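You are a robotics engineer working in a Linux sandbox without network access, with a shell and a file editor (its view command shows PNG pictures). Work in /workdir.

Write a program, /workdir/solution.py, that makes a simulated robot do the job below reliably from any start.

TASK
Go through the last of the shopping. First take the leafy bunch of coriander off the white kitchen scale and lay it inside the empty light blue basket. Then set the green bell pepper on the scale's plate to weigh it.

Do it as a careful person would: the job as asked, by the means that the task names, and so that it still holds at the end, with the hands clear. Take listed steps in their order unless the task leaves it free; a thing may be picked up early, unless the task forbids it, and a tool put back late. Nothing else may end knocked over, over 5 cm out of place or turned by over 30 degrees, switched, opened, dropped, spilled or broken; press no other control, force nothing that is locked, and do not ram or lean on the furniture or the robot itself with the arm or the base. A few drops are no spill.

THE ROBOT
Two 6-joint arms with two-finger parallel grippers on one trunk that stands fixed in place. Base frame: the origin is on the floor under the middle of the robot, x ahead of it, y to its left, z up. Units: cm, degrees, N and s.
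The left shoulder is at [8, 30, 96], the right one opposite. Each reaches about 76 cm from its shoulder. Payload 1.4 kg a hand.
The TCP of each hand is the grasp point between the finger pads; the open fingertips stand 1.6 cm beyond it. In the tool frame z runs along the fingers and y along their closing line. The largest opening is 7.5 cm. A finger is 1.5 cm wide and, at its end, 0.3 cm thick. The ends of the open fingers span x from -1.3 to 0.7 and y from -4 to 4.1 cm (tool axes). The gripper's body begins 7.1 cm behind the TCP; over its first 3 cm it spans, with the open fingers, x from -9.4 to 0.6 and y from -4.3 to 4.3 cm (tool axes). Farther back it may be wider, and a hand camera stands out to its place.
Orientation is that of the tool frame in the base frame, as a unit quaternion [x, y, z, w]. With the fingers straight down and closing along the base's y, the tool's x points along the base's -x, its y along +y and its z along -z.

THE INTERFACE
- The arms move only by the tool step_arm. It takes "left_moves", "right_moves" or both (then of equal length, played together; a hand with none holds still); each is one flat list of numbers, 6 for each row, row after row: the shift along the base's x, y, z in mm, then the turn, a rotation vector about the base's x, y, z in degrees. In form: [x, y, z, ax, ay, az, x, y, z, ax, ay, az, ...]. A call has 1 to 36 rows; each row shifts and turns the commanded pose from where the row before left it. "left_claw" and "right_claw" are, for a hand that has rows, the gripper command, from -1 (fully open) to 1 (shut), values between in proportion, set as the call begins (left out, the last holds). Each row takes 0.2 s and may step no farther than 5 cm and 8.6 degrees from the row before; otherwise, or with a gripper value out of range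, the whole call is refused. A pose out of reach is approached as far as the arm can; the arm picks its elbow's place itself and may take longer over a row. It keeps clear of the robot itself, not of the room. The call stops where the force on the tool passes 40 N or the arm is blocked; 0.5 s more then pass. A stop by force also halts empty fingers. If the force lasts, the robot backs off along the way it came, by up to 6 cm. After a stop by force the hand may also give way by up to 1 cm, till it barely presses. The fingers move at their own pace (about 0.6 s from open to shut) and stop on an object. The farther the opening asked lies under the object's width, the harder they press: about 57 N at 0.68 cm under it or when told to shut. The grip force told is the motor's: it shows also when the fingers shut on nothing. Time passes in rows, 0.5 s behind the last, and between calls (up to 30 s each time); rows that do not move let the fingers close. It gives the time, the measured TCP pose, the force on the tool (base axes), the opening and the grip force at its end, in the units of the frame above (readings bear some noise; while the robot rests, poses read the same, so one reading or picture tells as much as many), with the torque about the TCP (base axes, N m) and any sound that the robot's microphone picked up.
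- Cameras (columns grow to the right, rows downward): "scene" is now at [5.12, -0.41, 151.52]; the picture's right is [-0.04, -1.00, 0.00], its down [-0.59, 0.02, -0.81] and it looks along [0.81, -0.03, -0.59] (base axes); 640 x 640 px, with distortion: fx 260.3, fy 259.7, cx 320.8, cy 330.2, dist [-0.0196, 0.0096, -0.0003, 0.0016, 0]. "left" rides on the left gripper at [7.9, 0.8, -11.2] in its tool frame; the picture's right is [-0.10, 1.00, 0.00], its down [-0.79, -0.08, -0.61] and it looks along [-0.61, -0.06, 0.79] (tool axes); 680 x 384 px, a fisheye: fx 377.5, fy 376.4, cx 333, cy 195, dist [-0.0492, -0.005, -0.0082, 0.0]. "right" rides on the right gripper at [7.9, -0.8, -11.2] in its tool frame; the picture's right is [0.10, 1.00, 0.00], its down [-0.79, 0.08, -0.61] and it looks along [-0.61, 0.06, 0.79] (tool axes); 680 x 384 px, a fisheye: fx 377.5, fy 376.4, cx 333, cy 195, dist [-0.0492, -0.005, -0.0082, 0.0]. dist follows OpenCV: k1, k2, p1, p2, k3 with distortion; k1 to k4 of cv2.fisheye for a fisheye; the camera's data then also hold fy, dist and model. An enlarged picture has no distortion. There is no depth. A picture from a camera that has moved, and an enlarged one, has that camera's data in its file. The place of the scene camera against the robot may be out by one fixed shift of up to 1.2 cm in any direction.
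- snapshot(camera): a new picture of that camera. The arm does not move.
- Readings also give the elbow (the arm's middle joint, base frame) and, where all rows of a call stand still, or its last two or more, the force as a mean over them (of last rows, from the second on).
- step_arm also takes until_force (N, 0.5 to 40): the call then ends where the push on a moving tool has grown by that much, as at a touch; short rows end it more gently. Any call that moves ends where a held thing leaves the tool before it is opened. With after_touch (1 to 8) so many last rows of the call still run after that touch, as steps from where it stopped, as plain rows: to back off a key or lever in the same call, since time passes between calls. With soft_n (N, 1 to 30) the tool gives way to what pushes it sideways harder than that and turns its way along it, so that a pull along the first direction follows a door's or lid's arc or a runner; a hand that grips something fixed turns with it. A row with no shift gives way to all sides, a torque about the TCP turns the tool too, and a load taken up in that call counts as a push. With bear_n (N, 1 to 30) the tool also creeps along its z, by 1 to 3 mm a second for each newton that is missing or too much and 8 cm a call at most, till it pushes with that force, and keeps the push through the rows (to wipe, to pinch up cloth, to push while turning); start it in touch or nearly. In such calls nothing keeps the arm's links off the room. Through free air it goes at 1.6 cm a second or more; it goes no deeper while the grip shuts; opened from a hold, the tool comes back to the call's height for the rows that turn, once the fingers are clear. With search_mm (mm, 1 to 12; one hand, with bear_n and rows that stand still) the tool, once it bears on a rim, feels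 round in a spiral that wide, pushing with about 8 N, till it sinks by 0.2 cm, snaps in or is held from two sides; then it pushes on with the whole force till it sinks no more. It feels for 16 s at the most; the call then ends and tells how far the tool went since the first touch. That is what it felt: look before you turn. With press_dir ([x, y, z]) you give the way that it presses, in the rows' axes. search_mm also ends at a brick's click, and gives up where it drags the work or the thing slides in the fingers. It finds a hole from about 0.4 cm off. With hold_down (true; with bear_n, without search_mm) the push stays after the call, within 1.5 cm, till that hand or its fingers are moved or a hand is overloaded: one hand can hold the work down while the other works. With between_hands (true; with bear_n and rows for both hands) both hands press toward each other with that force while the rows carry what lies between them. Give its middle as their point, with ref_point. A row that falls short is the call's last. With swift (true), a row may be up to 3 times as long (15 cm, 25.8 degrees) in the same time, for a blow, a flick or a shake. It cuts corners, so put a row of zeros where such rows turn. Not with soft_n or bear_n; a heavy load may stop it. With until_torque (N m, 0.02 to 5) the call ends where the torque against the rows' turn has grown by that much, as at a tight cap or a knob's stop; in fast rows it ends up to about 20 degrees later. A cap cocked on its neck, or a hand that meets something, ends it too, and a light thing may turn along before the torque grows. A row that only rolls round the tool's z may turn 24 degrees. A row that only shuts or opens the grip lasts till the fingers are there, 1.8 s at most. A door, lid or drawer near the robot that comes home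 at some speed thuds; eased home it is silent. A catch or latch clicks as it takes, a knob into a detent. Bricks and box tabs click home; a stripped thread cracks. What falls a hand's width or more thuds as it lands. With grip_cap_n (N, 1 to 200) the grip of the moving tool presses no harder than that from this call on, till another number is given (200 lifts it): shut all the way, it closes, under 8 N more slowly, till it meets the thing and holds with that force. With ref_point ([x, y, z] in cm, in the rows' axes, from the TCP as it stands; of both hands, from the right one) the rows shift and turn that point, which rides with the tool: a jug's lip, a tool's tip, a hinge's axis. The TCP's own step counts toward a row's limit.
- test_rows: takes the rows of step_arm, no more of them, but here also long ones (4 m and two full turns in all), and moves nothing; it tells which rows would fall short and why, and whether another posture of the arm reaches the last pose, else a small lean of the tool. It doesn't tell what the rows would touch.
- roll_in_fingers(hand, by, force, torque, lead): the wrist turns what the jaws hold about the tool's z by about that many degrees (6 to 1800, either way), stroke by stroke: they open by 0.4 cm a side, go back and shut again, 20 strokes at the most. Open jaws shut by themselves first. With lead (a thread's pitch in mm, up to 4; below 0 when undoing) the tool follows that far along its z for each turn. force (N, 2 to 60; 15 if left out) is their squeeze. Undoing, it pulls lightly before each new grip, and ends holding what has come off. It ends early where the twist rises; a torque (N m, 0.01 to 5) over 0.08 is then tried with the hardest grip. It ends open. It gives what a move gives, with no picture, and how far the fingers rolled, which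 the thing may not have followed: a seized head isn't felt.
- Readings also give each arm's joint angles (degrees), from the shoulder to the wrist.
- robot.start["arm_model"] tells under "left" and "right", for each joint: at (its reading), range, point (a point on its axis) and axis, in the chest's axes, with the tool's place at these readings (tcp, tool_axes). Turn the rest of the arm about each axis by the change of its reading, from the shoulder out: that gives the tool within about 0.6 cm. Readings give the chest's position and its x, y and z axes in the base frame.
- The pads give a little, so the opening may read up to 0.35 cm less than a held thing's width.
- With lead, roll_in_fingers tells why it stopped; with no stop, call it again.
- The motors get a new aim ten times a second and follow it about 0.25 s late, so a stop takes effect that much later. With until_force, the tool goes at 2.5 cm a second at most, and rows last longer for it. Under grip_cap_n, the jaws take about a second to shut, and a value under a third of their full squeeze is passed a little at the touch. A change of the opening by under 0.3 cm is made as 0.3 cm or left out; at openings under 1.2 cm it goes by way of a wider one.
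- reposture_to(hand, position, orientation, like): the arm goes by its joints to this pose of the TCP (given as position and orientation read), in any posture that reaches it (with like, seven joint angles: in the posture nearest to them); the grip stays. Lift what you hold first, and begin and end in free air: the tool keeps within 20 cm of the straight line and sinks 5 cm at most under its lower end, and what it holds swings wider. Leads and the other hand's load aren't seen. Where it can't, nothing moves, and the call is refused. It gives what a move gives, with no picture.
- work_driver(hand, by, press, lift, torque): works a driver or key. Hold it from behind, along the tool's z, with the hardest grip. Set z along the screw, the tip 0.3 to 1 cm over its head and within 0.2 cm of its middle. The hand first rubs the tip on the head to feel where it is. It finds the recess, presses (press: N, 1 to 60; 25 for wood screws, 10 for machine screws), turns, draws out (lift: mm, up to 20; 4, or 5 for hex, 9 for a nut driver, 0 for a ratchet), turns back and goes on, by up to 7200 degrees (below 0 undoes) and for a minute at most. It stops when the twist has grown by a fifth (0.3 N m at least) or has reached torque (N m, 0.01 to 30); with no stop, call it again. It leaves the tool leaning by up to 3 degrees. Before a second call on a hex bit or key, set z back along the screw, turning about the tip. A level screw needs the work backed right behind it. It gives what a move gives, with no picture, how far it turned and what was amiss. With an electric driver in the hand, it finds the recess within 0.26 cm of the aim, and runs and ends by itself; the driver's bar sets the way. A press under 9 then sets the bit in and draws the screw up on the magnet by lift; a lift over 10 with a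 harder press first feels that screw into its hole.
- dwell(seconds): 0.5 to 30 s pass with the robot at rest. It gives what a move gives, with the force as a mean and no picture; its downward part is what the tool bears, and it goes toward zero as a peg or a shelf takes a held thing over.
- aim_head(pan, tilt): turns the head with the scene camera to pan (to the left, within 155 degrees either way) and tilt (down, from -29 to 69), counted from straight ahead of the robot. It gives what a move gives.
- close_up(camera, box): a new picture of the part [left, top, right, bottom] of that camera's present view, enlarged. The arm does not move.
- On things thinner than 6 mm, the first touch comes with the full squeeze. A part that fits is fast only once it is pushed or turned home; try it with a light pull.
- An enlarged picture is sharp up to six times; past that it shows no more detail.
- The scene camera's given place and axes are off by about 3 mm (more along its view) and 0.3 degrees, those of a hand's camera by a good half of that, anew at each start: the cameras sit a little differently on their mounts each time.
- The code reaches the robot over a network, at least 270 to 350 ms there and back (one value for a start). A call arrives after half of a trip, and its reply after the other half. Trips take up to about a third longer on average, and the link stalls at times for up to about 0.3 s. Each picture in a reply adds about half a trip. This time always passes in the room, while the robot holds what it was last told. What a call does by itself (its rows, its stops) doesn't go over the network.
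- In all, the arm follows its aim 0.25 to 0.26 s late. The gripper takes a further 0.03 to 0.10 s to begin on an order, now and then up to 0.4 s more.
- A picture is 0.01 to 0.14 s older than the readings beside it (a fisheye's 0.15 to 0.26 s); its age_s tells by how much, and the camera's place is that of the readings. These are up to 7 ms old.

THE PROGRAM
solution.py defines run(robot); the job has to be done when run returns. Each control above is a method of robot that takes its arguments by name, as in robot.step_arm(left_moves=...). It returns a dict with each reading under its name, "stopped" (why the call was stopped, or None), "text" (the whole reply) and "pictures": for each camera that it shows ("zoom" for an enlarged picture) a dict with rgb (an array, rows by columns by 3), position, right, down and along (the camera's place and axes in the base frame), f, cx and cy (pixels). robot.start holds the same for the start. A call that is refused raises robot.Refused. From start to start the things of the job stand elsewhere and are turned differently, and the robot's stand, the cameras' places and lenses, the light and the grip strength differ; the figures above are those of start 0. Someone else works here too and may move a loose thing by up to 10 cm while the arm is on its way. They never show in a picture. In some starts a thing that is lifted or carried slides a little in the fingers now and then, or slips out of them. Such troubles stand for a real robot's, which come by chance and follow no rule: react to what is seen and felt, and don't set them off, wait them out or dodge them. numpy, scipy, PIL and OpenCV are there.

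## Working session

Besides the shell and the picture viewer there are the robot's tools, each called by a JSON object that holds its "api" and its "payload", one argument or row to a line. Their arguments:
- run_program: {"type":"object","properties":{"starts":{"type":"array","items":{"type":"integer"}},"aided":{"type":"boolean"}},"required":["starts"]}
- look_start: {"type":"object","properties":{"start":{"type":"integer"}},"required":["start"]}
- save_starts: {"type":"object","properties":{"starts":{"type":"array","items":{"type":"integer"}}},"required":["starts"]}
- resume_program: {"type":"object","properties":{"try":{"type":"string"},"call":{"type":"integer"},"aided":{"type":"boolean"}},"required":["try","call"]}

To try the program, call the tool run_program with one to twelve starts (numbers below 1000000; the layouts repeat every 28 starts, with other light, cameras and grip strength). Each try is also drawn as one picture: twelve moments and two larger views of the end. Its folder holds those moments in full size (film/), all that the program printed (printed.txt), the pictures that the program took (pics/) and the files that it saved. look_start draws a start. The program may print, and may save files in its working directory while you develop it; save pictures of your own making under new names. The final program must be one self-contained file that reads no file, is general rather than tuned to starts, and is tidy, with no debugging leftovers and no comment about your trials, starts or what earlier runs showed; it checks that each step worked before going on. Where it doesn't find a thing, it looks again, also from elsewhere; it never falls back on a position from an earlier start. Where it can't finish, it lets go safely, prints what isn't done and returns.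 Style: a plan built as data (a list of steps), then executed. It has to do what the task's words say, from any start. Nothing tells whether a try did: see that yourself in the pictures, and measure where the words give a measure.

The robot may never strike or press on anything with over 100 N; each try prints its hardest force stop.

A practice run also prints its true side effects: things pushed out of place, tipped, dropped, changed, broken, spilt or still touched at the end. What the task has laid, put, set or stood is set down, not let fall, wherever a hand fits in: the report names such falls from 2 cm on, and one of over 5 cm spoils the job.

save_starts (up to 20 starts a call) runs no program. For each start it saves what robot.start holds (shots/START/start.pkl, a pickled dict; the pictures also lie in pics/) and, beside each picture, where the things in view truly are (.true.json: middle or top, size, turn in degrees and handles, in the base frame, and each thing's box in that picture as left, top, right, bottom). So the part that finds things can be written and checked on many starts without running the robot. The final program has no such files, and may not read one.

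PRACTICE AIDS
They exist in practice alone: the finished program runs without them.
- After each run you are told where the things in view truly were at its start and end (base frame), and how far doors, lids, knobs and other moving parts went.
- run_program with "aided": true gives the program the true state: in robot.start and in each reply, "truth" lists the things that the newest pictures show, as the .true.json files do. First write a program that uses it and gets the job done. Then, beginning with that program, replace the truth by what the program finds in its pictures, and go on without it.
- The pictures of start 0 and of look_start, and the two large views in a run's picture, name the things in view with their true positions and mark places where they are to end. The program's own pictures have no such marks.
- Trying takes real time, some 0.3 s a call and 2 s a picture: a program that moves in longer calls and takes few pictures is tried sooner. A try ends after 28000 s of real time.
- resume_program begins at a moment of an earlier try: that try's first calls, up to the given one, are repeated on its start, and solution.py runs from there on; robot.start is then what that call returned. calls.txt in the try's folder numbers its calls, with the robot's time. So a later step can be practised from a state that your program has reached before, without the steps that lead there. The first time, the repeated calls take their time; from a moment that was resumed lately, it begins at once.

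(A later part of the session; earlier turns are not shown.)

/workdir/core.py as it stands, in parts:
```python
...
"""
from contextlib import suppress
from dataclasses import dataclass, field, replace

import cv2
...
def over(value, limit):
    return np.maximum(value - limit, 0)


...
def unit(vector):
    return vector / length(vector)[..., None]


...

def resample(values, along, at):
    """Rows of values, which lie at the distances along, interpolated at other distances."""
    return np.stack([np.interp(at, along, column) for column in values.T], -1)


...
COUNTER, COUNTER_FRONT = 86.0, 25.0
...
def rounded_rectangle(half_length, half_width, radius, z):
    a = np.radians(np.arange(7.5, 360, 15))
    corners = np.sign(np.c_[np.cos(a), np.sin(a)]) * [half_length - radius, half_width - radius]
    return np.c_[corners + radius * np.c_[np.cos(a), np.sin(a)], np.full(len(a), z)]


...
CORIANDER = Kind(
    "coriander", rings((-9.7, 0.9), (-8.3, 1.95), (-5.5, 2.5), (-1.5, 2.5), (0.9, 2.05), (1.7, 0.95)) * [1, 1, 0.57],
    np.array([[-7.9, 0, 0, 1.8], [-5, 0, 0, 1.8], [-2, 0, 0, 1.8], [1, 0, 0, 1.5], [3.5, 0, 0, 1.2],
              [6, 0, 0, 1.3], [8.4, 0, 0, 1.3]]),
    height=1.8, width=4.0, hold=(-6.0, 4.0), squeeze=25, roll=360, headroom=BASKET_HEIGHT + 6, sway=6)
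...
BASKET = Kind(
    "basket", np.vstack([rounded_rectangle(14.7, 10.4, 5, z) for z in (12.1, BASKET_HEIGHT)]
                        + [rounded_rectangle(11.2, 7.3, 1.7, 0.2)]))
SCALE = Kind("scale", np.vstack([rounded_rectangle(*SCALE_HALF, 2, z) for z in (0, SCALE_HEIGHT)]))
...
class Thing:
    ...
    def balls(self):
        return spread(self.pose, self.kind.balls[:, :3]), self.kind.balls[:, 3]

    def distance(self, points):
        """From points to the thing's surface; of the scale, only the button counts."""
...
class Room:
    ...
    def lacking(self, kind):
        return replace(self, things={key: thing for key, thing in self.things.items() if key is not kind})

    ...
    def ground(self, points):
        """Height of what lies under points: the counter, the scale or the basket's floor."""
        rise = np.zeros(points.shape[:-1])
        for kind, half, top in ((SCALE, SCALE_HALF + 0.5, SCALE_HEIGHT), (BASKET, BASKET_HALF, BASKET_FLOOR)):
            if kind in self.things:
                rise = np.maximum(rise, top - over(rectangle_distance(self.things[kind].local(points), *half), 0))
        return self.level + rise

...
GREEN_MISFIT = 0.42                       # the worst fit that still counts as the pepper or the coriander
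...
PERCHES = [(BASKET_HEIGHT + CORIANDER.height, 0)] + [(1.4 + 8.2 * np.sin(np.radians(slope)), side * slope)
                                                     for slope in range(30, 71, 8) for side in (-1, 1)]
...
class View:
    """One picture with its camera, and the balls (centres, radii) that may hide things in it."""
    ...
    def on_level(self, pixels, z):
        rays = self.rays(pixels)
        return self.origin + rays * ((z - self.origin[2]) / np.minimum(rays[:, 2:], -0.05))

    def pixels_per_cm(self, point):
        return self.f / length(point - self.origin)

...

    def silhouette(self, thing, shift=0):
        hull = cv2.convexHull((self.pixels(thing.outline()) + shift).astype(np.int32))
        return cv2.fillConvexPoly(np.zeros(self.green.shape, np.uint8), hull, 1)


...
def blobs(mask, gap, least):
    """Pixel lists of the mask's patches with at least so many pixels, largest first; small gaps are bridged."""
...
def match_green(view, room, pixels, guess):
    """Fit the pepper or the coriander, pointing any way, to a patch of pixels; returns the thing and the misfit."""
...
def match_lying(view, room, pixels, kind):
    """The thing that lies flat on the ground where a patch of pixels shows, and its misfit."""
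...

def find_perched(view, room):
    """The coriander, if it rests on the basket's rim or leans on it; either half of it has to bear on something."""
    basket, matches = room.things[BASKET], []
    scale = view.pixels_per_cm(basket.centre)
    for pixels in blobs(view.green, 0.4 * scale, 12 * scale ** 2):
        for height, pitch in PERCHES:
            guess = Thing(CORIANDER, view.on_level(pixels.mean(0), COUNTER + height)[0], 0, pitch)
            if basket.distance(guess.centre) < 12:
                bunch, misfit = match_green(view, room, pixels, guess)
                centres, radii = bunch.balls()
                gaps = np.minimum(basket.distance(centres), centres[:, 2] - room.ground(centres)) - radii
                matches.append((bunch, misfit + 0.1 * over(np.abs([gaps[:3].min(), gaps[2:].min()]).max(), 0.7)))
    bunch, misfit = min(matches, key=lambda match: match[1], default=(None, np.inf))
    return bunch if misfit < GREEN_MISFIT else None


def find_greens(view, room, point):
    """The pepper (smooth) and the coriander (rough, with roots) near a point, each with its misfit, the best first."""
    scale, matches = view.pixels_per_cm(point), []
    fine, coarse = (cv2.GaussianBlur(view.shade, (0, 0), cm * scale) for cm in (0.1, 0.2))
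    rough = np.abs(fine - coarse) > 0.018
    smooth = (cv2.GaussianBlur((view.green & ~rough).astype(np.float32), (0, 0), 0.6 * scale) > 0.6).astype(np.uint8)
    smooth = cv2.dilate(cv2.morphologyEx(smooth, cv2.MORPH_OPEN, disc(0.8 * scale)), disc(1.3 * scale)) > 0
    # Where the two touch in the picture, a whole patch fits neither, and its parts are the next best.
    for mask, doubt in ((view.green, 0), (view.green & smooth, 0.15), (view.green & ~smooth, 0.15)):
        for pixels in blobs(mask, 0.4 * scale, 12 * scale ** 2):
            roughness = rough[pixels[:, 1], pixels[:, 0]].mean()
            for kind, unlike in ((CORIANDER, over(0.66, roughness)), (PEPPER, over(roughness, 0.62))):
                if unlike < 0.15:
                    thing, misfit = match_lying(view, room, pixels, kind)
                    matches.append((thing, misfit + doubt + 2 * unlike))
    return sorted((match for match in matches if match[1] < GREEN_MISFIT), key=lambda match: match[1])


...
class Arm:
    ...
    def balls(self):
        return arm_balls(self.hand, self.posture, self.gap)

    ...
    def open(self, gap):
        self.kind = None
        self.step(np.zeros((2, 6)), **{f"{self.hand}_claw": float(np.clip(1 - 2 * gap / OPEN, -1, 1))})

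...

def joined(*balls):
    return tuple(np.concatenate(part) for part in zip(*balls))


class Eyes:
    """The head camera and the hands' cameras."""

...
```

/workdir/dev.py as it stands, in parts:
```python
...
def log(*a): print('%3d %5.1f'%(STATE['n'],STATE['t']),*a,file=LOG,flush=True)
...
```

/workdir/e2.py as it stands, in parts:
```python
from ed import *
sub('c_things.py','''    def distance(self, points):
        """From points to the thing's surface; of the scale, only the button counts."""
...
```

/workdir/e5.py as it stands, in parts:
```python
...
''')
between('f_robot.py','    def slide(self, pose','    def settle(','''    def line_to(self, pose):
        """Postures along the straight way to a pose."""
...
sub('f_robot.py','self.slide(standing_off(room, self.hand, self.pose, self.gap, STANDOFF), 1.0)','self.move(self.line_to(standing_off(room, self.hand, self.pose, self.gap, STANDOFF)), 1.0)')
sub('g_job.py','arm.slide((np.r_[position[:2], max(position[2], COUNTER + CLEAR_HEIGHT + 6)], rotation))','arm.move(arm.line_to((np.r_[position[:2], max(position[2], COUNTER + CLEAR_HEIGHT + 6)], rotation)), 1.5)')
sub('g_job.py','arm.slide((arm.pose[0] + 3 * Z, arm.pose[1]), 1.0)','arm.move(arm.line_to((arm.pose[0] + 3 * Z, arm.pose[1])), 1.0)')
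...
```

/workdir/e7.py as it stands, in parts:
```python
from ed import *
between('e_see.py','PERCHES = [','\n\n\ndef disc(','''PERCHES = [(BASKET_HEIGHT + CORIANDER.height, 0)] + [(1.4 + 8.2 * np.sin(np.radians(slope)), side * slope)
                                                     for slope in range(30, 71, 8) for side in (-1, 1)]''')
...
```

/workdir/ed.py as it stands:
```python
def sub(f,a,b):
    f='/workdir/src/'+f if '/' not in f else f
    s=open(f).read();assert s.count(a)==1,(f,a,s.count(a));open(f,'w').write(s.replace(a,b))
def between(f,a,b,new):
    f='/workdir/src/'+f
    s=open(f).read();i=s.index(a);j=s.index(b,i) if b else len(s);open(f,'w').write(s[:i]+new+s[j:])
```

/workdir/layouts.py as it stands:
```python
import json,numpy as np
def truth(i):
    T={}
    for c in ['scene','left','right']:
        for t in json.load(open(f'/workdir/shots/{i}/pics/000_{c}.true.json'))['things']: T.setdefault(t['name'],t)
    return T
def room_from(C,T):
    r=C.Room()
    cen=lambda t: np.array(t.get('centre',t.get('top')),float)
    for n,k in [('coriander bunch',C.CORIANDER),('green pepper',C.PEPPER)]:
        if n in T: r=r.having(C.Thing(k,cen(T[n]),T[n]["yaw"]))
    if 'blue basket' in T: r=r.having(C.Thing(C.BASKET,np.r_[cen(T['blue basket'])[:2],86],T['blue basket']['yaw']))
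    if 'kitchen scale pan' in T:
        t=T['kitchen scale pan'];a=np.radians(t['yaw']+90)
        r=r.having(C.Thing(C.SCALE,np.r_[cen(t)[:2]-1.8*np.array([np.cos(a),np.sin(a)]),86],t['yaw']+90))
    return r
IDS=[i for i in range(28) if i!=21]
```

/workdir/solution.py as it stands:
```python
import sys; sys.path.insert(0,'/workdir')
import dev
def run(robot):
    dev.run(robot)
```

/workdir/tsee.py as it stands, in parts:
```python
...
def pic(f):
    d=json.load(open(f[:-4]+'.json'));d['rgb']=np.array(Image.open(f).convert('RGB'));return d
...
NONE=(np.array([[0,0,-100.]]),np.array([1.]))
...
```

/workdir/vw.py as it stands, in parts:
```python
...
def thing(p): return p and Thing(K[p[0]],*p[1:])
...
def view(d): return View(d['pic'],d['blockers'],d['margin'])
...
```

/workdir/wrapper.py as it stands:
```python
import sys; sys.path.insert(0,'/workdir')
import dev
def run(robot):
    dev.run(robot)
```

```bash
cd /workdir && cat lg.sh ev.sh vw.py; grep -v '^ *$' runs/023_start392/printed.txt | cut -c1-170 | head -90; ls runs/023_start392/pics | grep png | tr '\n' ' '
```

```text
#!/bin/bash
# lg.sh run_dir [from] [to]
cat runs/$1/log.txt | grep -v "^ *[0-9]* *[0-9.]*     \(left\|right\)" | grep -v "greens\|way clear\|PRINT Done\|SURVEY scale\|TEXT" | awk -v a=${2:-0} -v b=${3:-9999} '$1>=a && $1<=b {$2="";print}' | sed 's/coriander/C/g;s/pepper/P/g;s/misfit/m/;s/zspan/zs/g;s/\[ /[/g;s/ \]/]/g;s/ p-\?0 / /g' | cut -c1-${W:-190}
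#!/bin/bash
# short account of runs
for d in runs/$1*; do echo "== $d $(grep -c . $d/log.txt)"; grep "FAULT \|GRIP\|MOVED\|Setback\|Stopped\|MEET (" $d/log.txt | grep -v "green chilli" | awk '{$2="";print}' | cut -c1-${W:-150} | sed 's/array//g'; done
"""vw.py run n n n ... : hand/head refind pictures with guess (yellow) and fit (red) outlines"""
import sys,pickle,numpy as np,cv2
import core as C
from core import *
K={k.name:k for k in (CORIANDER,PEPPER,BASKET,SCALE)}
def thing(p): return p and Thing(K[p[0]],*p[1:])
def load(run): return pickle.load(open(f'/workdir/runs/{run}/data.pkl','rb'))
def view(d): return View(d['pic'],d['blockers'],d['margin'])
def draw(d,seen='old',tag=''):
    v=view(d);im=np.ascontiguousarray(d['pic']['rgb']).copy()
    for t,c in ((thing(d['guess']),(255,255,0)),(thing(d['seen']) if seen=='old' else seen,(255,0,0))):
        if t:
            px=v.pixels(t.outline())
            if t.kind is BASKET:
                for p in px: cv2.circle(im,tuple(int(x) for x in p),2,c,-1)
            else: cv2.polylines(im,[cv2.convexHull(px.astype(np.int32))],True,c,1)
    cv2.putText(im,f"{tag} {d['n']}",(4,16),0,0.55,(255,0,255),2)
    return cv2.resize(im,(600,int(600*im.shape[0]/im.shape[1])),interpolation=cv2.INTER_AREA)
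def sheet(ims,cols=3,out='/workdir/view/a.png'):
    rows=[]
    for i in range(0,len(ims),cols):
        r=ims[i:i+cols];h=max(x.shape[0] for x in r)
        r=[np.pad(x,((0,h-x.shape[0]),(0,0),(0,0))) for x in r]+[np.zeros((h,600,3),np.uint8)]*(cols-len(r))
        rows.append(np.hstack(r))
    cv2.imwrite(out,np.vstack(rows)[...,::-1])
if __name__=='__main__':
    ims=[]
    for a in sys.argv[1:]:
        if 'start' in a: run=a;D={d['n']:d for d in load(a)}
        else: ims.append(draw(D[int(a)],tag=run))
    sheet(ims)
Done: raise the hands out of the head camera's way.
Setback: the coriander is not in the right hand.
Setback: the coriander is not where it was.
Setback: the coriander is not where it was.
Setback: the coriander is not where it was.
Setback: the coriander is not where it was.
Setback: the coriander is not where it was.
Setback: the coriander is not where it was.
Setback: the coriander is not where it was.
Stopped: no success in 8 attempts. Not done: lay the coriander in the basket; set the pepper on the scale's plate.
000_left.png 000_right.png 000_scene.png 010_scene.png 012_zoom.png 015_zoom.png 017_zoom.png 023_zoom.png 026_right.png 029_right.png 035_right.png 044_right.png 056_scene.png 058_zoom.png 061_zoom.png 063_zoom.png 066_zoom.png 068_scene.png 070_zoom.png 072_zoom.png 075_scene.png 077_zoom.png 079_zoom.png 082_zoom.png 084_zoom.png 086_scene.png 088_zoom.png 090_zoom.png 095_right.png 102_right.png 108_right.png 112_zoom.png 117_zoom.png 120_right.png 124_scene.png 126_zoom.png 128_zoom.png 130_zoom.png 132_zoom.png 135_scene.png 137_zoom.png 139_zoom.png 141_scene.png 143_zoom.png 145_zoom.png 147_zoom.png 149_zoom.png 152_scene.png 154_zoom.png 156_zoom.png 158_zoom.png 163_right.png 168_right.png 174_right.png 178_zoom.png 183_zoom.png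 185_right.png 189_scene.png 191_zoom.png 193_zoom.png 195_zoom.png 197_zoom.png 199_zoom.png 201_scene.png 203_zoom.png 205_zoom.png 207_scene.png 209_zoom.png 211_zoom.png 213_zoom.png 215_zoom.png 217_scene.png 219_zoom.png 221_zoom.png 225_right.png 231_right.png 236_right.png 239_zoom.png 244_zoom.png 246_right.png 250_scene.png 252_zoom.png 254_zoom.png 256_zoom.png 258_zoom.png 260_scene.png 262_zoom.png 264_zoom.png 266_scene.png 268_zoom.png 270_zoom.png 272_zoom.png 274_zoom.png 276_scene.png 278_zoom.png 280_zoom.png 284_right.png 290_right.png 295_right.png 298_zoom.png 303_zoom.png 305_right.png 309_scene.png 311_zoom.png 313_zoom.png 315_zoom.png 317_zoom.png 319_scene.png 321_zoom.png 323_zoom.png 325_scene.png 327_zoom.png 329_zoom.png 331_zoom.png 333_zoom.png 335_scene.png 337_zoom.png 339_zoom.png 343_right.png 348_right.png 354_right.png 357_zoom.png 362_zoom.png 364_right.png 368_scene.png 370_zoom.png 372_zoom.png 374_zoom.png 376_scene.png 378_zoom.png 380_zoom.png 382_scene.png 384_zoom.png 386_zoom.png 388_zoom.png 390_scene.png 392_zoom.png 394_zoom.png 398_right.png 403_right.png 409_right.png 412_zoom.png 416_zoom.png 418_right.png 423_scene.png 425_zoom.png 427_zoom.png 429_zoom.png 431_zoom.png 433_scene.png 435_zoom.png 437_zoom.png 439_scene.png 441_zoom.png 443_zoom.png 445_zoom.png 447_zoom.png 449_scene.png 451_zoom.png 453_zoom.png 457_right.png 462_right.png 467_right.png 470_zoom.png 475_zoom.png 477_right.png 481_scene.png 483_zoom.png 485_zoom.png 487_zoom.png 489_zoom.png 491_zoom.png 493_scene.png 495_zoom.png 497_zoom.png 499_scene.png 501_zoom.png 503_zoom.png 505_zoom.png 507_zoom.png 509_scene.png 511_zoom.png 513_zoom.png 517_right.png 522_right.png 527_right.png 530_zoom.png 
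```

```bash
cd /workdir && python3 - <<'E'
import cv2,numpy as np
d='runs/023_start392/pics/'
fs=['056_scene','066_zoom','095_right','102_right','108_right','112_zoom']
ims=[]
for f in fs:
    im=cv2.imread(d+f+'.png');im=cv2.resize(im,(600,int(600*im.shape[0]/im.shape[1])));cv2.putText(im,f,(4,18),0,0.6,(255,0,255),2)
    ims.append(np.pad(im,((0,600-im.shape[0]),(0,0),(0,0))))
cv2.imwrite('view/a.png',np.vstack([np.hstack(ims[:3]),np.hstack(ims[3:])]))
E
./lg.sh 023_start392 55 125 | head -40
```

```text
73  SURVEY basket [57.13 -40.84 86.] 90 ERR [1.03 -0.24 -0.] -0.8
73  SURVEY P [63.15 29.37 88.6] 37 ERR [0.45 0.17 0.] 0.3
90  PERCHED C [58.23 -24.65 94.64] -19 p62 ERR [-6.37 1.95 6.94] -155.0 zs 3.7
90  GRIP right 180 [-30. 47.92 -41.56 -6.] 20s
94  glance None m 0.75
96  peer right None m 0.75 guess C [58.23 -24.65 94.64] -19 p62 ERR [-6.37 1.95 6.94] -155.0 zs 3.7
96  PRINT Setback: the C is not where it was.
```

View /workdir/view/a.png

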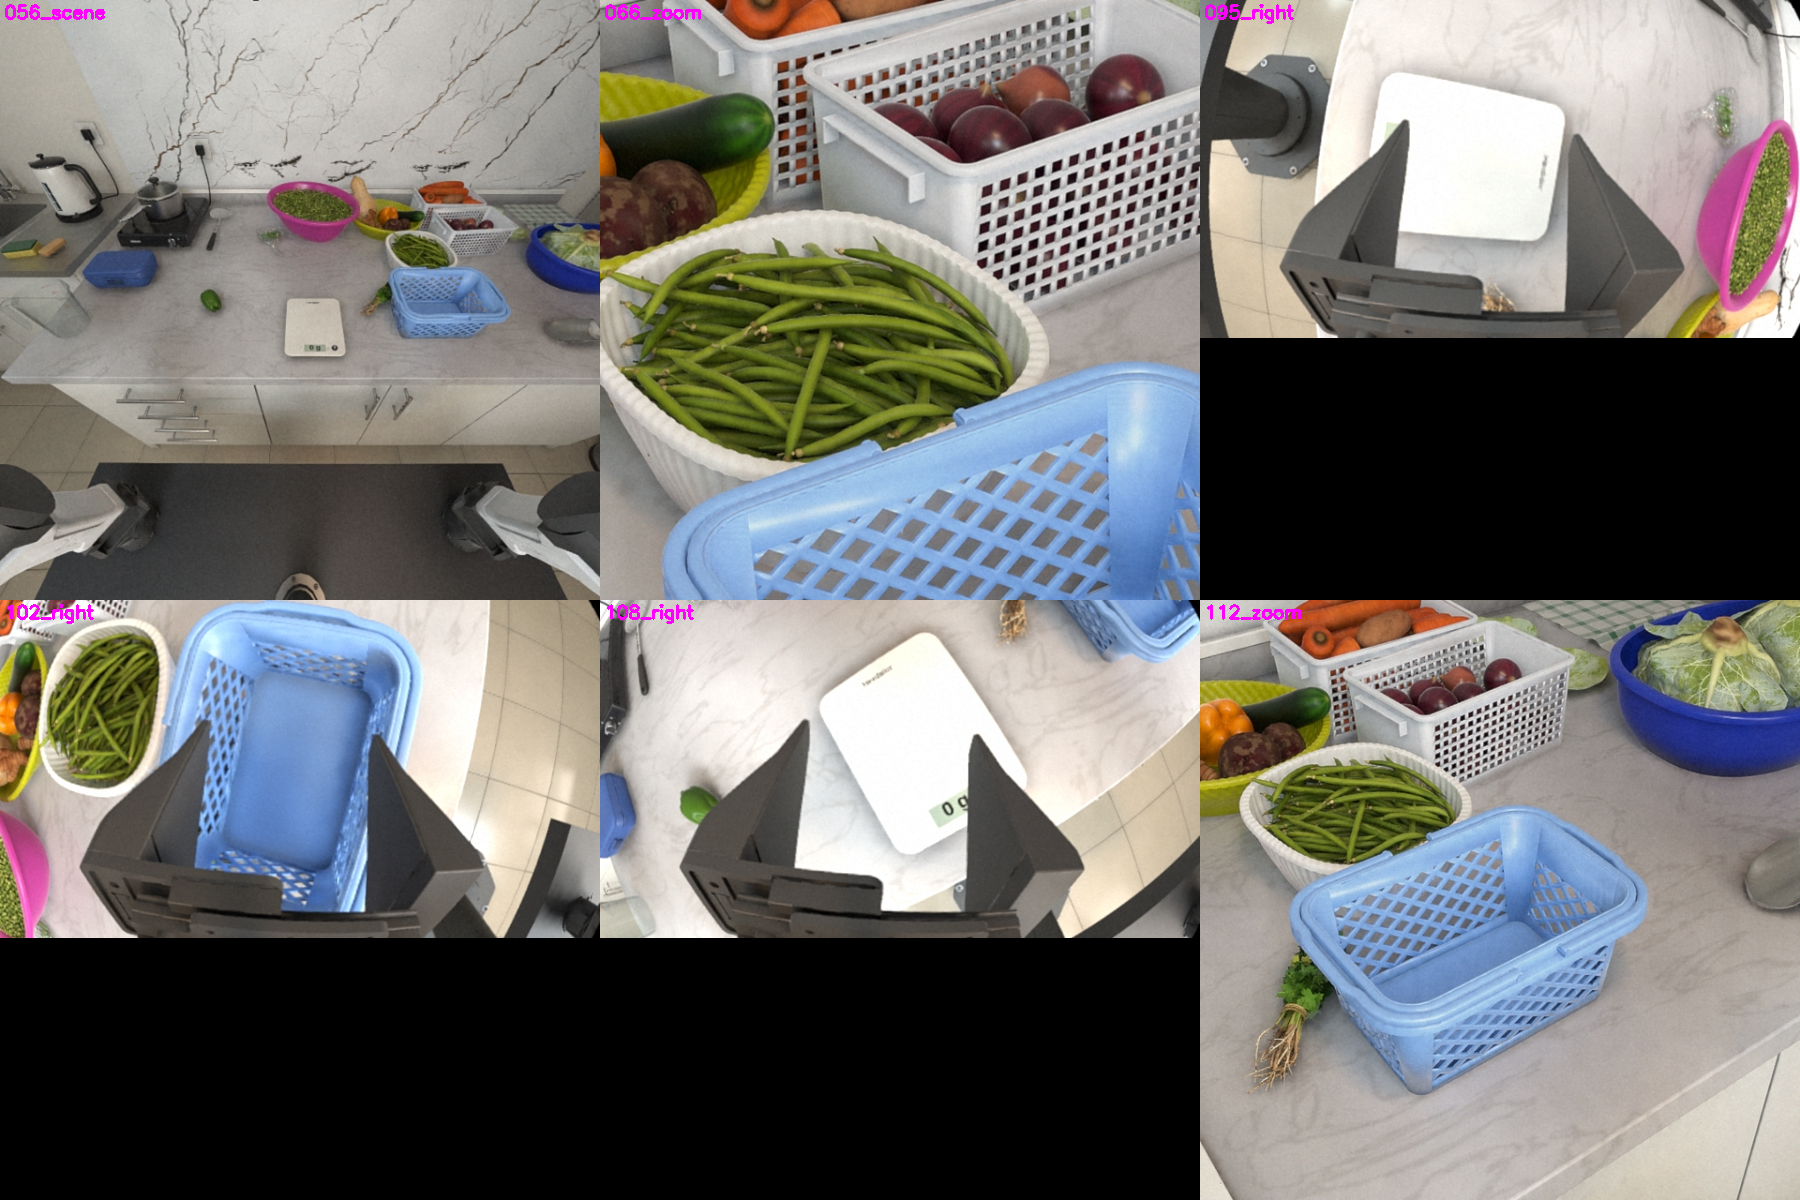

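```bash
cd /workdir && cat ed.py build.py; grep -l PERCHED runs/*/log.txt; for r in $(grep -l PERCHED runs/*/log.txt); do echo $r; grep PERCHED $r | head -3 | cut -c1-150; done; cat dev.py | head -150
```

```text
def sub(f,a,b):
    f='/workdir/src/'+f if '/' not in f else f
    s=open(f).read();assert s.count(a)==1,(f,a,s.count(a));open(f,'w').write(s.replace(a,b))
def between(f,a,b,new):
    f='/workdir/src/'+f
    s=open(f).read();i=s.index(a);j=s.index(b,i) if b else len(s);open(f,'w').write(s[:i]+new+s[j:])
import glob
src=''.join(open(f).read() for f in sorted(glob.glob('/workdir/src/*.py'))).rstrip()+'\n'
open('/workdir/core.py','w').write(src)
runs/022_start347/log.txt
runs/022_start380/log.txt
runs/023_start380/log.txt
runs/023_start392/log.txt
runs/023_start418/log.txt
runs/022_start347/log.txt
 84 208.3 PERCHED coriander [ 56.22 -23.52 100.81] 154 p1 ERR [ 0.72 -0.22  0.01] -1.5 zspan 5.3
runs/022_start380/log.txt
 82 190.2 PERCHED coriander [ 43.91 -21.87 100.72] 132 p3 ERR [-4.39  1.73  5.62] 57.4 zspan 19.0
140 318.2 PERCHED coriander [ 43.89 -21.85 100.73] 132 p2 ERR [-4.41  1.75  5.63] 57.3 zspan 19.0
189 438.1 PERCHED coriander [ 43.76 -21.81 100.88] 132 p3 ERR [-4.54  1.79  5.78] 57.4 zspan 19.0
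runs/023_start380/log.txt
 83 185.1 PERCHED coriander [ 48.85 -23.32  94.03] 94 p54 ERR [ 1.25  0.08 -1.07] 14.4 zspan 19.1
138 310.9 PERCHED coriander [ 48.77 -23.31  94.03] 95 p54 ERR [ 1.17  0.09 -1.07] 15.2 zspan 19.1
runs/023_start392/log.txt
 90 199.8 PERCHED coriander [ 58.23 -24.65  94.64] -19 p62 ERR [-6.37  1.95  6.94] -155.0 zspan 3.7
149 351.0 PERCHED coriander [ 58.29 -24.72  94.64] -20 p62 ERR [-6.31  1.88  6.94] -156.0 zspan 3.7
208 492.2 PERCHED coriander [ 58.27 -24.7   94.64] -20 p62 ERR [-6.33  1.9   6.94] -155.8 zspan 3.7
runs/023_start418/log.txt
 80 191.9 PERCHED coriander [ 48.28 -39.16  94.03] -86 p-54 ERR [ 1.28 -0.66 -0.87] 5.2 zspan 17.8
import numpy as np, pickle, time, functools
import core as C
from core import *
np.set_printoptions(precision=2,suppress=True,linewidth=200)
NAMES={'coriander':'coriander bunch','pepper':'green pepper','basket':'blue basket','scale':'kitchen scale'}
LOG=open('log.txt','w');STATE={'n':0,'T':{},'t':0};DATA=[]
def log(*a): print('%3d %5.1f'%(STATE['n'],STATE['t']),*a,file=LOG,flush=True)
class Proxy:
    def __init__(s,r): s._r=r;s.start=r.start;s.Refused=r.Refused
    def __getattr__(s,name):
        f=getattr(s._r,name)
        def g(**k):
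            r=f(**k);STATE['n']+=1;STATE['t']=r.get('t',STATE['t'])
            if r.get('pictures'):
                STATE['T']={t['name']:t for t in r.get('truth',[])};STATE['pic']=list(r['pictures'].values())[0];STATE['r']=r;moved()
            if name=='step_arm':
                h='left' if 'left_moves' in k else 'right'
                o={a:b for a,b in k.items() if 'moves' not in a}
                extra=[(a,b) for a,b in r.items() if 'reach' in a or 'sound' in a]
                if r['stopped'] or extra: log('TEXT',' | '.join(l for l in r['text'].split('\n') if not l.startswith(('left_','right_','chest','head')))[:600])
                log('   ',h,len(k[h+'_moves'])//6,o or '','->',np.array(r[h+'_position']),'gap',r[h+'_finger_gap'],'F',np.array(r[h+'_wrist_force']),r['stopped'] or '')
            return r
        return g
def true(kind):
    t=STATE['T'].get(NAMES[kind.name])
    return t and Thing(kind,np.array(t.get('centre',t.get('top')),float),t['yaw']+(90 if kind is SCALE else 0))
def show(th):
    if not th: return 'None'
    s='%s %s %.0f p%.0f'%(th.kind.name,th.centre,th.yaw,th.pitch);t=true(th.kind)
    if t:
        if th.kind in(BASKET,SCALE): t.centre[2]=86
        s+=' ERR %s %.1f'%(th.centre-t.centre,wrapped(th.yaw-t.yaw,180 if th.kind is BASKET else 360))
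        T=STATE['T'][NAMES[th.kind.name]]
        if th.kind is CORIANDER and 'foot_top_z' in T: s+=' zspan %.1f'%np.ptp(T['foot_top_z'])
    return s
def hook(owner,name,after):
    f=getattr(owner,name)
    @functools.wraps(f)
    def g(*a,**k):
        t0=time.time();r=f(*a,**k);after(r,time.time()-t0,*a,**k);return r
    setattr(owner,name,g)
def plain(t): return t and (t.kind.name,t.centre,t.yaw,t.pitch,t.roll)
FIRST={}
def moved():
    for name,t in STATE['T'].items():
        c=np.r_[t.get('centre',t.get('top'))[:2],t.get('yaw',0)/8]
        if name not in('coriander bunch','green pepper','green bean') and 'handle' not in name and 'button' not in name and length(c-FIRST.setdefault(name,c))>0.5: log('MOVED',name,(c-FIRST[name])*[1,1,8]);FIRST[name]=c
def keep(tag,**k):
    r=STATE['r'];DATA.append(dict(tag=tag,n=STATE['n'],pic=STATE['pic'],truth=STATE['T'],read={a:b for a,b in r.items() if a.startswith(('left','right'))},**k));pickle.dump(DATA,open('data.pkl','wb'))
hook(C,'find_greens',lambda r,dt,*a:log('greens',[(show(t),'%.2f'%m) for t,m in r[:3]]))
hook(C,'find_perched',lambda r,dt,*a:log('PERCHED',show(r)))
hook(Eyes,'survey',lambda r,dt,*a:[log('SURVEY',show(t)) for t in r.things.values()])
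hook(Eyes,'glance',lambda r,dt,s,room,kind:log('glance',show(r),'misfit %.2f'%STATE.get('misfit',-1)))
hook(Eyes,'peer',lambda r,dt,s,arm,room,thing,*a,**k:log('held' if arm.kind is thing.kind else 'peer',arm.hand,show(r),'misfit %.2f'%STATE.get('misfit',-1),'' if r else 'guess '+show(thing),
     'along %.1f'%r.local(arm.pose[0])[0] if r and arm.kind is thing.kind else ''))
hook(Eyes,'peer_at_load',lambda r,dt,s,arm:log('held',arm.hand,show(r),'misfit %.2f'%STATE.get('misfit',-1),'along %.1f'%r.local(arm.pose[0])[0] if r else 'guess '+show(arm.held)))
hook(Eyes,'sight_load',lambda r,dt,s,room,arm:log('LOAD',show(r),'misfit %.2f'%STATE.get('misfit',-1),'| read',show(arm.held)))
hook(Arm,'touch_down',lambda r,dt,s:log('touched',s.pose[0]))
hook(C,'refind',lambda r,dt,view,room,thing,leeway,stray,pivot=0.0:keep('refind',guess=plain(thing),things=[plain(t) for t in room.things.values()],leeway=leeway,stray=stray,pivot=pivot,blockers=view.blockers,margin=view.margin,seen=plain(r)))
hook(C,'fit',lambda r,dt,*a,**k:STATE.update(misfit=r[1]))
hook(C,'choose_grip',lambda r,dt,*a,**k:log('GRIP',r[0],r[1],np.array(r[2]),'%.0fs'%dt))
hook(C,'choose_laying',lambda r,dt,*a,**k:log('LAY %.1f'%r[0],r[1]))
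hook(C,'choose_meeting',lambda r,dt,*a,**k:log('MEET',r and (r[0][0],r[1],np.array(r[2])),'%.0fs'%dt))
hook(C,'plan_way',lambda r,dt,room,hand,a,b,gap,load,head:log('way clearance %.1f'%way_clearance(room,hand,r,gap,load)[0].min(),'%.0fs'%dt))
hook(Arm,'settle',lambda r,dt,s,pose,*a:log('settled',s.pose[0]-pose[0],'%.1f deg'%np.degrees(Rotation.from_matrix(s.pose[1]@pose[1].T).magnitude()),s.posture))
def run(robot):
    _print=print
    C.print=lambda *a:(log('PRINT',*a),_print(*a))
    import faults;faults.install(robot,log)
    C.run(Proxy(robot))
```

```bash
cd /workdir && export OMP_NUM_THREADS=1 OPENBLAS_NUM_THREADS=1 && cp -r src old/src_023 && cat > t15.py <<'E'
import core as C,glob,sys,time
from core import *
from tsee import pic,NONE
from layouts import *
np.set_printoptions(precision=1,suppress=True,linewidth=200)
s0=View.shows
def shows(self,points):
    ok=s0(self,points)
    if getattr(self,'cover',None):
        line=points[...,None,:]+np.arange(1.5,25)[:,None]*unit(self.origin-points)[...,None,:]
        ok=ok&(self.cover.distance(line).min(-1)>0.7)
    return ok
View.shows=shows
def by_basket(view,room):
    basket, matches = room.things[BASKET], []
    view.cover=basket
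    scale = view.pixels_per_cm(basket.centre)
    for pixels in blobs(view.green, 0.4 * scale, 6 * scale ** 2):
        for height, pitch in [(CORIANDER.height,0)]+PERCHES:
            guess = Thing(CORIANDER, view.on_level(pixels.mean(0), COUNTER + height)[0], 0, pitch)
            if basket.distance(guess.centre) < 12:
                bunch, misfit = match_green(view, room, pixels, guess)
                centres, radii = bunch.balls()
                gaps = np.minimum(basket.distance(centres), centres[:, 2] - room.ground(centres)) - radii
                matches.append((bunch, misfit + 0.1 * over(np.abs([gaps[:3].min(), gaps[2:].min()]).max(), 0.7),misfit,view.shows(guess.centre),len(pixels)/scale**2))
    for b,m,m0,sh,a in sorted(matches,key=lambda m:m[1])[:4]: print('   ',b.centre,round(b.yaw),round(b.pitch),'%.2f %.2f'%(m,m0),sh,'%.0f'%a)
for run in ['022_start347','023_start380','023_start392','023_start418']:
    room=room_from(C,truth(int(run.split('start')[1])%28)).lacking(CORIANDER)
    fs=sorted(glob.glob(f'runs/{run}/pics/*.png'))
    k=[i for i in range(3,len(fs)) if 'zoom' in fs[i] and all(f.endswith(('left.png','right.png')) for f in fs[i-3:i]) and 'zoom' in fs[i+1]]
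    print(run,[fs[i][-12:] for i in k[:3]],[l for l in open(f'runs/{run}/log.txt') if 'PERCHED' in l][0].strip())
    by_basket(View(pic(fs[k[0]]),NONE,1.5),room)
E
python3 t15.py
```

```text
022_start347 ['106_zoom.png', '135_zoom.png', '198_zoom.png'] 84 208.3 PERCHED coriander [ 56.22 -23.52 100.81] 154 p1 ERR [ 0.72 -0.22  0.01] -1.5 zspan 5.3
    [ 58.8 -24.3  95.1] 138 70 0.09 0.09 True 35
    [ 56.3 -23.6 100.8] 155 0 0.17 0.17 True 35
    [ 58.9 -24.3  94.6] 144 62 0.21 0.16 True 35
    [ 59.5 -24.6  94. ] 150 54 0.28 0.12 True 35
023_start380 ['105_zoom.png', '167_zoom.png', '195_zoom.png'] 83 185.1 PERCHED coriander [ 48.85 -23.32  94.03] 94 p54 ERR [ 1.25  0.08 -1.07] 14.4 zspan 19.1
    [ 48.8 -23.3  94. ] 94 54 0.27 0.27 True 59
    [ 49.4 -23.5  93.3] 105 46 0.34 0.25 True 59
    [ 43.5 -21.8 100.8] 133 0 0.36 0.21 True 59
    [ 50.1 -23.9  92.4] 112 38 0.39 0.27 True 59Traceback (most recent call last):
  File "/workdir/t15.py", line 30, in <module>
    k=[i for i in range(3,len(fs)) if 'zoom' in fs[i] and all(f.endswith(('left.png','right.png')) for f in fs[i-3:i]) and 'zoom' in fs[i+1]]
                                                                                                                                     ~~^^^^^
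IndexError: list index out of range
```

```bash
cd /workdir && export OMP_NUM_THREADS=1 OPENBLAS_NUM_THREADS=1 && sed -i 's/range(3,len(fs))/range(3,len(fs)-1)/' t15.py && python3 t15.py | tail -11
```

```text
    [ 50.1 -23.9  92.4] 112 38 0.39 0.27 True 59
023_start392 ['112_zoom.png', '178_zoom.png', '239_zoom.png'] 90 199.8 PERCHED coriander [ 58.23 -24.65  94.64] -19 p62 ERR [-6.37  1.95  6.94] -155.0 zspan 3.7
    [ 65.5 -26.8  87.8] 133 0 0.19 0.19 True 17
    [ 61.3 -25.4  92.4] 107 38 0.22 0.18 True 17
    [ 62.2 -25.7  91.5] 112 30 0.28 0.15 True 17
    [ 58.1 -24.8  94.6] -20 62 0.47 0.47 True 17
023_start418 ['103_zoom.png', '132_zoom.png', '188_zoom.png'] 80 191.9 PERCHED coriander [ 48.28 -39.16  94.03] -86 p-54 ERR [ 1.28 -0.66 -0.87] 5.2 zspan 17.8
    [ 48.3 -39.1  94. ] -83 -54 0.21 0.21 True 39
    [ 50.5 -40.8  91.5] -66 -30 0.25 0.24 True 39
    [ 49.  -39.7  93.3] -76 -46 0.27 0.21 True 39
    [ 49.7 -40.3  92.4] -70 -38 0.29 0.23 True 39
```

```bash
cd /workdir && export OMP_NUM_THREADS=1 OPENBLAS_NUM_THREADS=1 && python3 - <<'E'
from ed import *
sub('a_head.py','from contextlib import suppress\n','from contextlib import suppress\nfrom copy import copy\n')
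sub('a_head.py','''def resample(values, along, at):''','''def joined(*balls):
    """Sets of balls, each given as (centres, radii), as one."""
    return tuple(np.concatenate(part) for part in zip(*balls))


def resample(values, along, at):''')
sub('f_robot.py','''def joined(*balls):
    return tuple(np.concatenate(part) for part in zip(*balls))


''','')
sub('c_things.py','''                        + [rounded_rectangle(11.2, 7.3, 1.7, 0.2)]))''','''                        + [rounded_rectangle(11.2, 7.3, 1.7, 0.2)]),
    np.array([[x, y, z, 1.5] for x in range(-12, 13, 3) for y in range(-8, 9, 2) for z in (4, 8, 11.5)]))''')
sub('e_see.py','''    def silhouette(self, thing, shift=0):''','''    def blocked_by(self, thing):
        view = copy(self)
        view.blockers = joined(self.blockers, thing.balls())
        return view

    def silhouette(self, thing, shift=0):''')
between('e_see.py','def find_perched(view, room):','def find_greens(','''def find_by_basket(view, room):
    """The coriander, if it lies half hidden by the basket, or is perched on it with either half bearing on something."""
    basket, matches = room.things[BASKET], []
    scale = view.pixels_per_cm(basket.centre)
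    for pixels in blobs(view.green, 0.4 * scale, 8 * scale ** 2):
        matches.append(match_lying(view.blocked_by(basket), room, pixels, CORIANDER))
        for height, pitch in PERCHES:
            guess = Thing(CORIANDER, view.on_level(pixels.mean(0), COUNTER + height)[0], 0, pitch)
            if basket.distance(guess.centre) < 12:
                bunch, misfit = match_green(view, room, pixels, guess)
                centres, radii = bunch.balls()
                gaps = np.minimum(basket.distance(centres), centres[:, 2] - room.ground(centres)) - radii
                matches.append((bunch, misfit + 0.1 * over(np.abs([gaps[:3].min(), gaps[2:].min()]).max(), 0.7)))
    bunch, misfit = min(matches, key=lambda match: match[1], default=(None, np.inf))
    return bunch if misfit < GREEN_MISFIT else None


''')
sub('g_job.py','find_perched','find_by_basket')
E
sed -i "s/find_perched/find_by_basket/" dev.py t14.py; python3 build.py; cat > t15.py <<'E'
import core as C,glob,sys,time
from core import *
from tsee import pic,NONE
from layouts import *
np.set_printoptions(precision=1,suppress=True,linewidth=200)
m0=C.match_lying
def m(*a):
    r=m0(*a);print('   lying',r[0].centre,round(r[0].yaw),'%.2f'%r[1]);return r
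C.match_lying=m
for run in ['022_start347','023_start380','023_start392','023_start418']:
    room=room_from(C,truth(int(run.split('start')[1])%28)).lacking(CORIANDER)
    fs=sorted(glob.glob(f'runs/{run}/pics/*.png'))
    k=[i for i in range(3,len(fs)-1) if 'zoom' in fs[i] and all(f.endswith(('left.png','right.png')) for f in fs[i-3:i]) and 'zoom' in fs[i+1]]
    print(run,[l for l in open(f'runs/{run}/log.txt') if 'PERCHED' in l][0].strip())
    b=find_by_basket(View(pic(fs[k[0]]),NONE,1.5),room);print(' ->',b and (b.centre,round(b.yaw),round(b.pitch)))
E
python3 t15.py
```

```text
022_start347 84 208.3 PERCHED coriander [ 56.22 -23.52 100.81] 154 p1 ERR [ 0.72 -0.22  0.01] -1.5 zspan 5.3
   lying [ 70.7 -28.4  87.8] 151 0.90
   lying [ 79.1 -53.6  87.8] 243 2.81
   lying [112.3 -58.5  87.8] 0 inf
 -> (array([ 56.3, -23.6, 100.8]), 155, 0)
023_start380 83 185.1 PERCHED coriander [ 48.85 -23.32  94.03] 94 p54 ERR [ 1.25  0.08 -1.07] 14.4 zspan 19.1
   lying [ 54.6 -25.7  87.8] 120 1.68
   lying [ 78.2 -52.6  87.8] 241 4.61
   lying [113.1 -58.4  87.8] 0 inf
 -> (array([ 48.8, -23.3,  94. ]), 94, 54)
023_start392 90 199.8 PERCHED coriander [ 58.23 -24.65  94.64] -19 p62 ERR [-6.37  1.95  6.94] -155.0 zspan 3.7
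   lying [ 88.9 -46.2  87.8] 0 inf
   lying [ 65.4 -26.9  87.8] 134 0.24
   lying [119.2 -53.5  87.8] 0 inf
 -> (array([ 65.4, -26.9,  87.8]), 134, 0)
023_start418 80 191.9 PERCHED coriander [ 48.28 -39.16  94.03] -86 p-54 ERR [ 1.28 -0.66 -0.87] 5.2 zspan 17.8
   lying [ 52.  -41.6  88.1] -58 inf
   lying [ 88.5 -51.7  87.8] 0 inf
 -> (array([ 48.3, -39.2,  94. ]), -86, -54)
```

```bash
cd /workdir && cat faults.py | head -80; echo '{"0": [["place",19,0,19,0]], "3": [["place",20,0,17,90]], "4": [["drop","coriander",0.8]], "7": [["drop","pepper",0.5]], "11": [["place",-20,0,17,90]], "14": [["drop","coriander",0.65]]}' > faults.json; cmp wrapper.py solution.py
```

```text
"""practice only: self-made faults, chosen by layout through faults.json"""
import json,os,numpy as np
import core as C
from core import *
def install(robot,log):
    import layouts
    if not os.path.exists('/workdir/faults.json') or 'truth' not in robot.start: return
    T={t['name']:t for t in robot.start['truth']}
    key=lambda T:np.r_[T['coriander bunch']['centre'][:2],T['green pepper']['centre'][:2]]
    L=min(layouts.IDS,key=lambda i:np.abs(key(layouts.truth(i))-key(T)).sum())
    F=json.load(open('/workdir/faults.json')).get(str(L),[]);log('FAULTS',L,F)
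    move,pick=Arm.move,Job.pick_up
    def moving(s,postures,pace=3.0):
        for f in F:
            if f[0]=='drop' and s.kind and s.kind.name==f[1] and len(postures)>20:
                if len(f)>3 and f[3]>0: f[3]-=1;break
                F.remove(f);move(s,postures[:max(int(f[2]*len(postures)),2)],pace);log('FAULT drop at',s.held.centre)
                s.robot.step_arm(**{f'{s.hand}_moves':[0]*18,f'{s.hand}_claw':-1.0})
                s.step(np.zeros((6,6)),**{f'{s.hand}_claw':1.0});return
        move(s,postures,pace)
    def picking(s,kind,site):
        for f in list(F):
            if f[0]=='stale' and f[1]==kind.name:
                F.remove(f);k=next(k for k in s.room.things if k.name==f[2]);t=s.room.things[k]
                s.room=s.room.having(replace(t,centre=t.centre+[f[3],f[4],0],yaw=t.yaw+f[5]));log('FAULT stale',f)
        arm=pick(s,kind,site)
        for f in list(F):
            if f[0]=='slide' and f[1]==kind.name:
                F.remove(f);arm.grip=arm.grip[0]+[f[2],0,f[3]],turn(Y,f[4])@arm.grip[1];log('FAULT slide',f)
        return arm
    take,deliver=Job.take,Job.deliver
    def taking(s,arm,kind,*a):
        other=s.arms[OTHER[arm.hand]]
        if other.kind and ['giverdrop'] in F:
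            F.remove(['giverdrop']);log('FAULT giver drops at',other.held.centre)
            other.robot.step_arm(**{f'{other.hand}_moves':[0]*18,f'{other.hand}_claw':-1.0})
            other.robot.step_arm(**{f'{other.hand}_moves':[0]*18,f'{other.hand}_claw':1.0})
        return take(s,arm,kind,*a)
    def delivering(s,arm,site):
        if ['stuck',arm.kind.name] in F: raise Setback('FAULT stuck')
        for f in list(F):
            if f[0]=='place' and arm.kind is CORIANDER:
                F.remove(f);b=s.room.things[BASKET]
                def pose(yaw,roll):
                    rot=turn(Z,b.yaw+yaw)@turn(X,roll)@arm.grip[1].T;return b.point(f[1:4])-rot@arm.grip[0],rot
                best=min((pose(f[4],r) for r in range(-90,91,10)),key=lambda p:posture_cost(s.room.lacking(CORIANDER),arm.hand,p,4)[0])
                arm.move(s.way(arm,s.room,nearest_posture(arm.hand,best)),2);log('FAULT place at',arm.held.centre,arm.held.yaw)
                arm.robot.step_arm(**{f'{arm.hand}_moves':[0]*18,f'{arm.hand}_claw':-1.0})
                arm.step(np.zeros((6,6)),**{f'{arm.hand}_claw':1.0})
        return deliver(s,arm,site)
    Job.take,Job.deliver=taking,delivering
    Arm.move,Job.pick_up=moving,picking
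```

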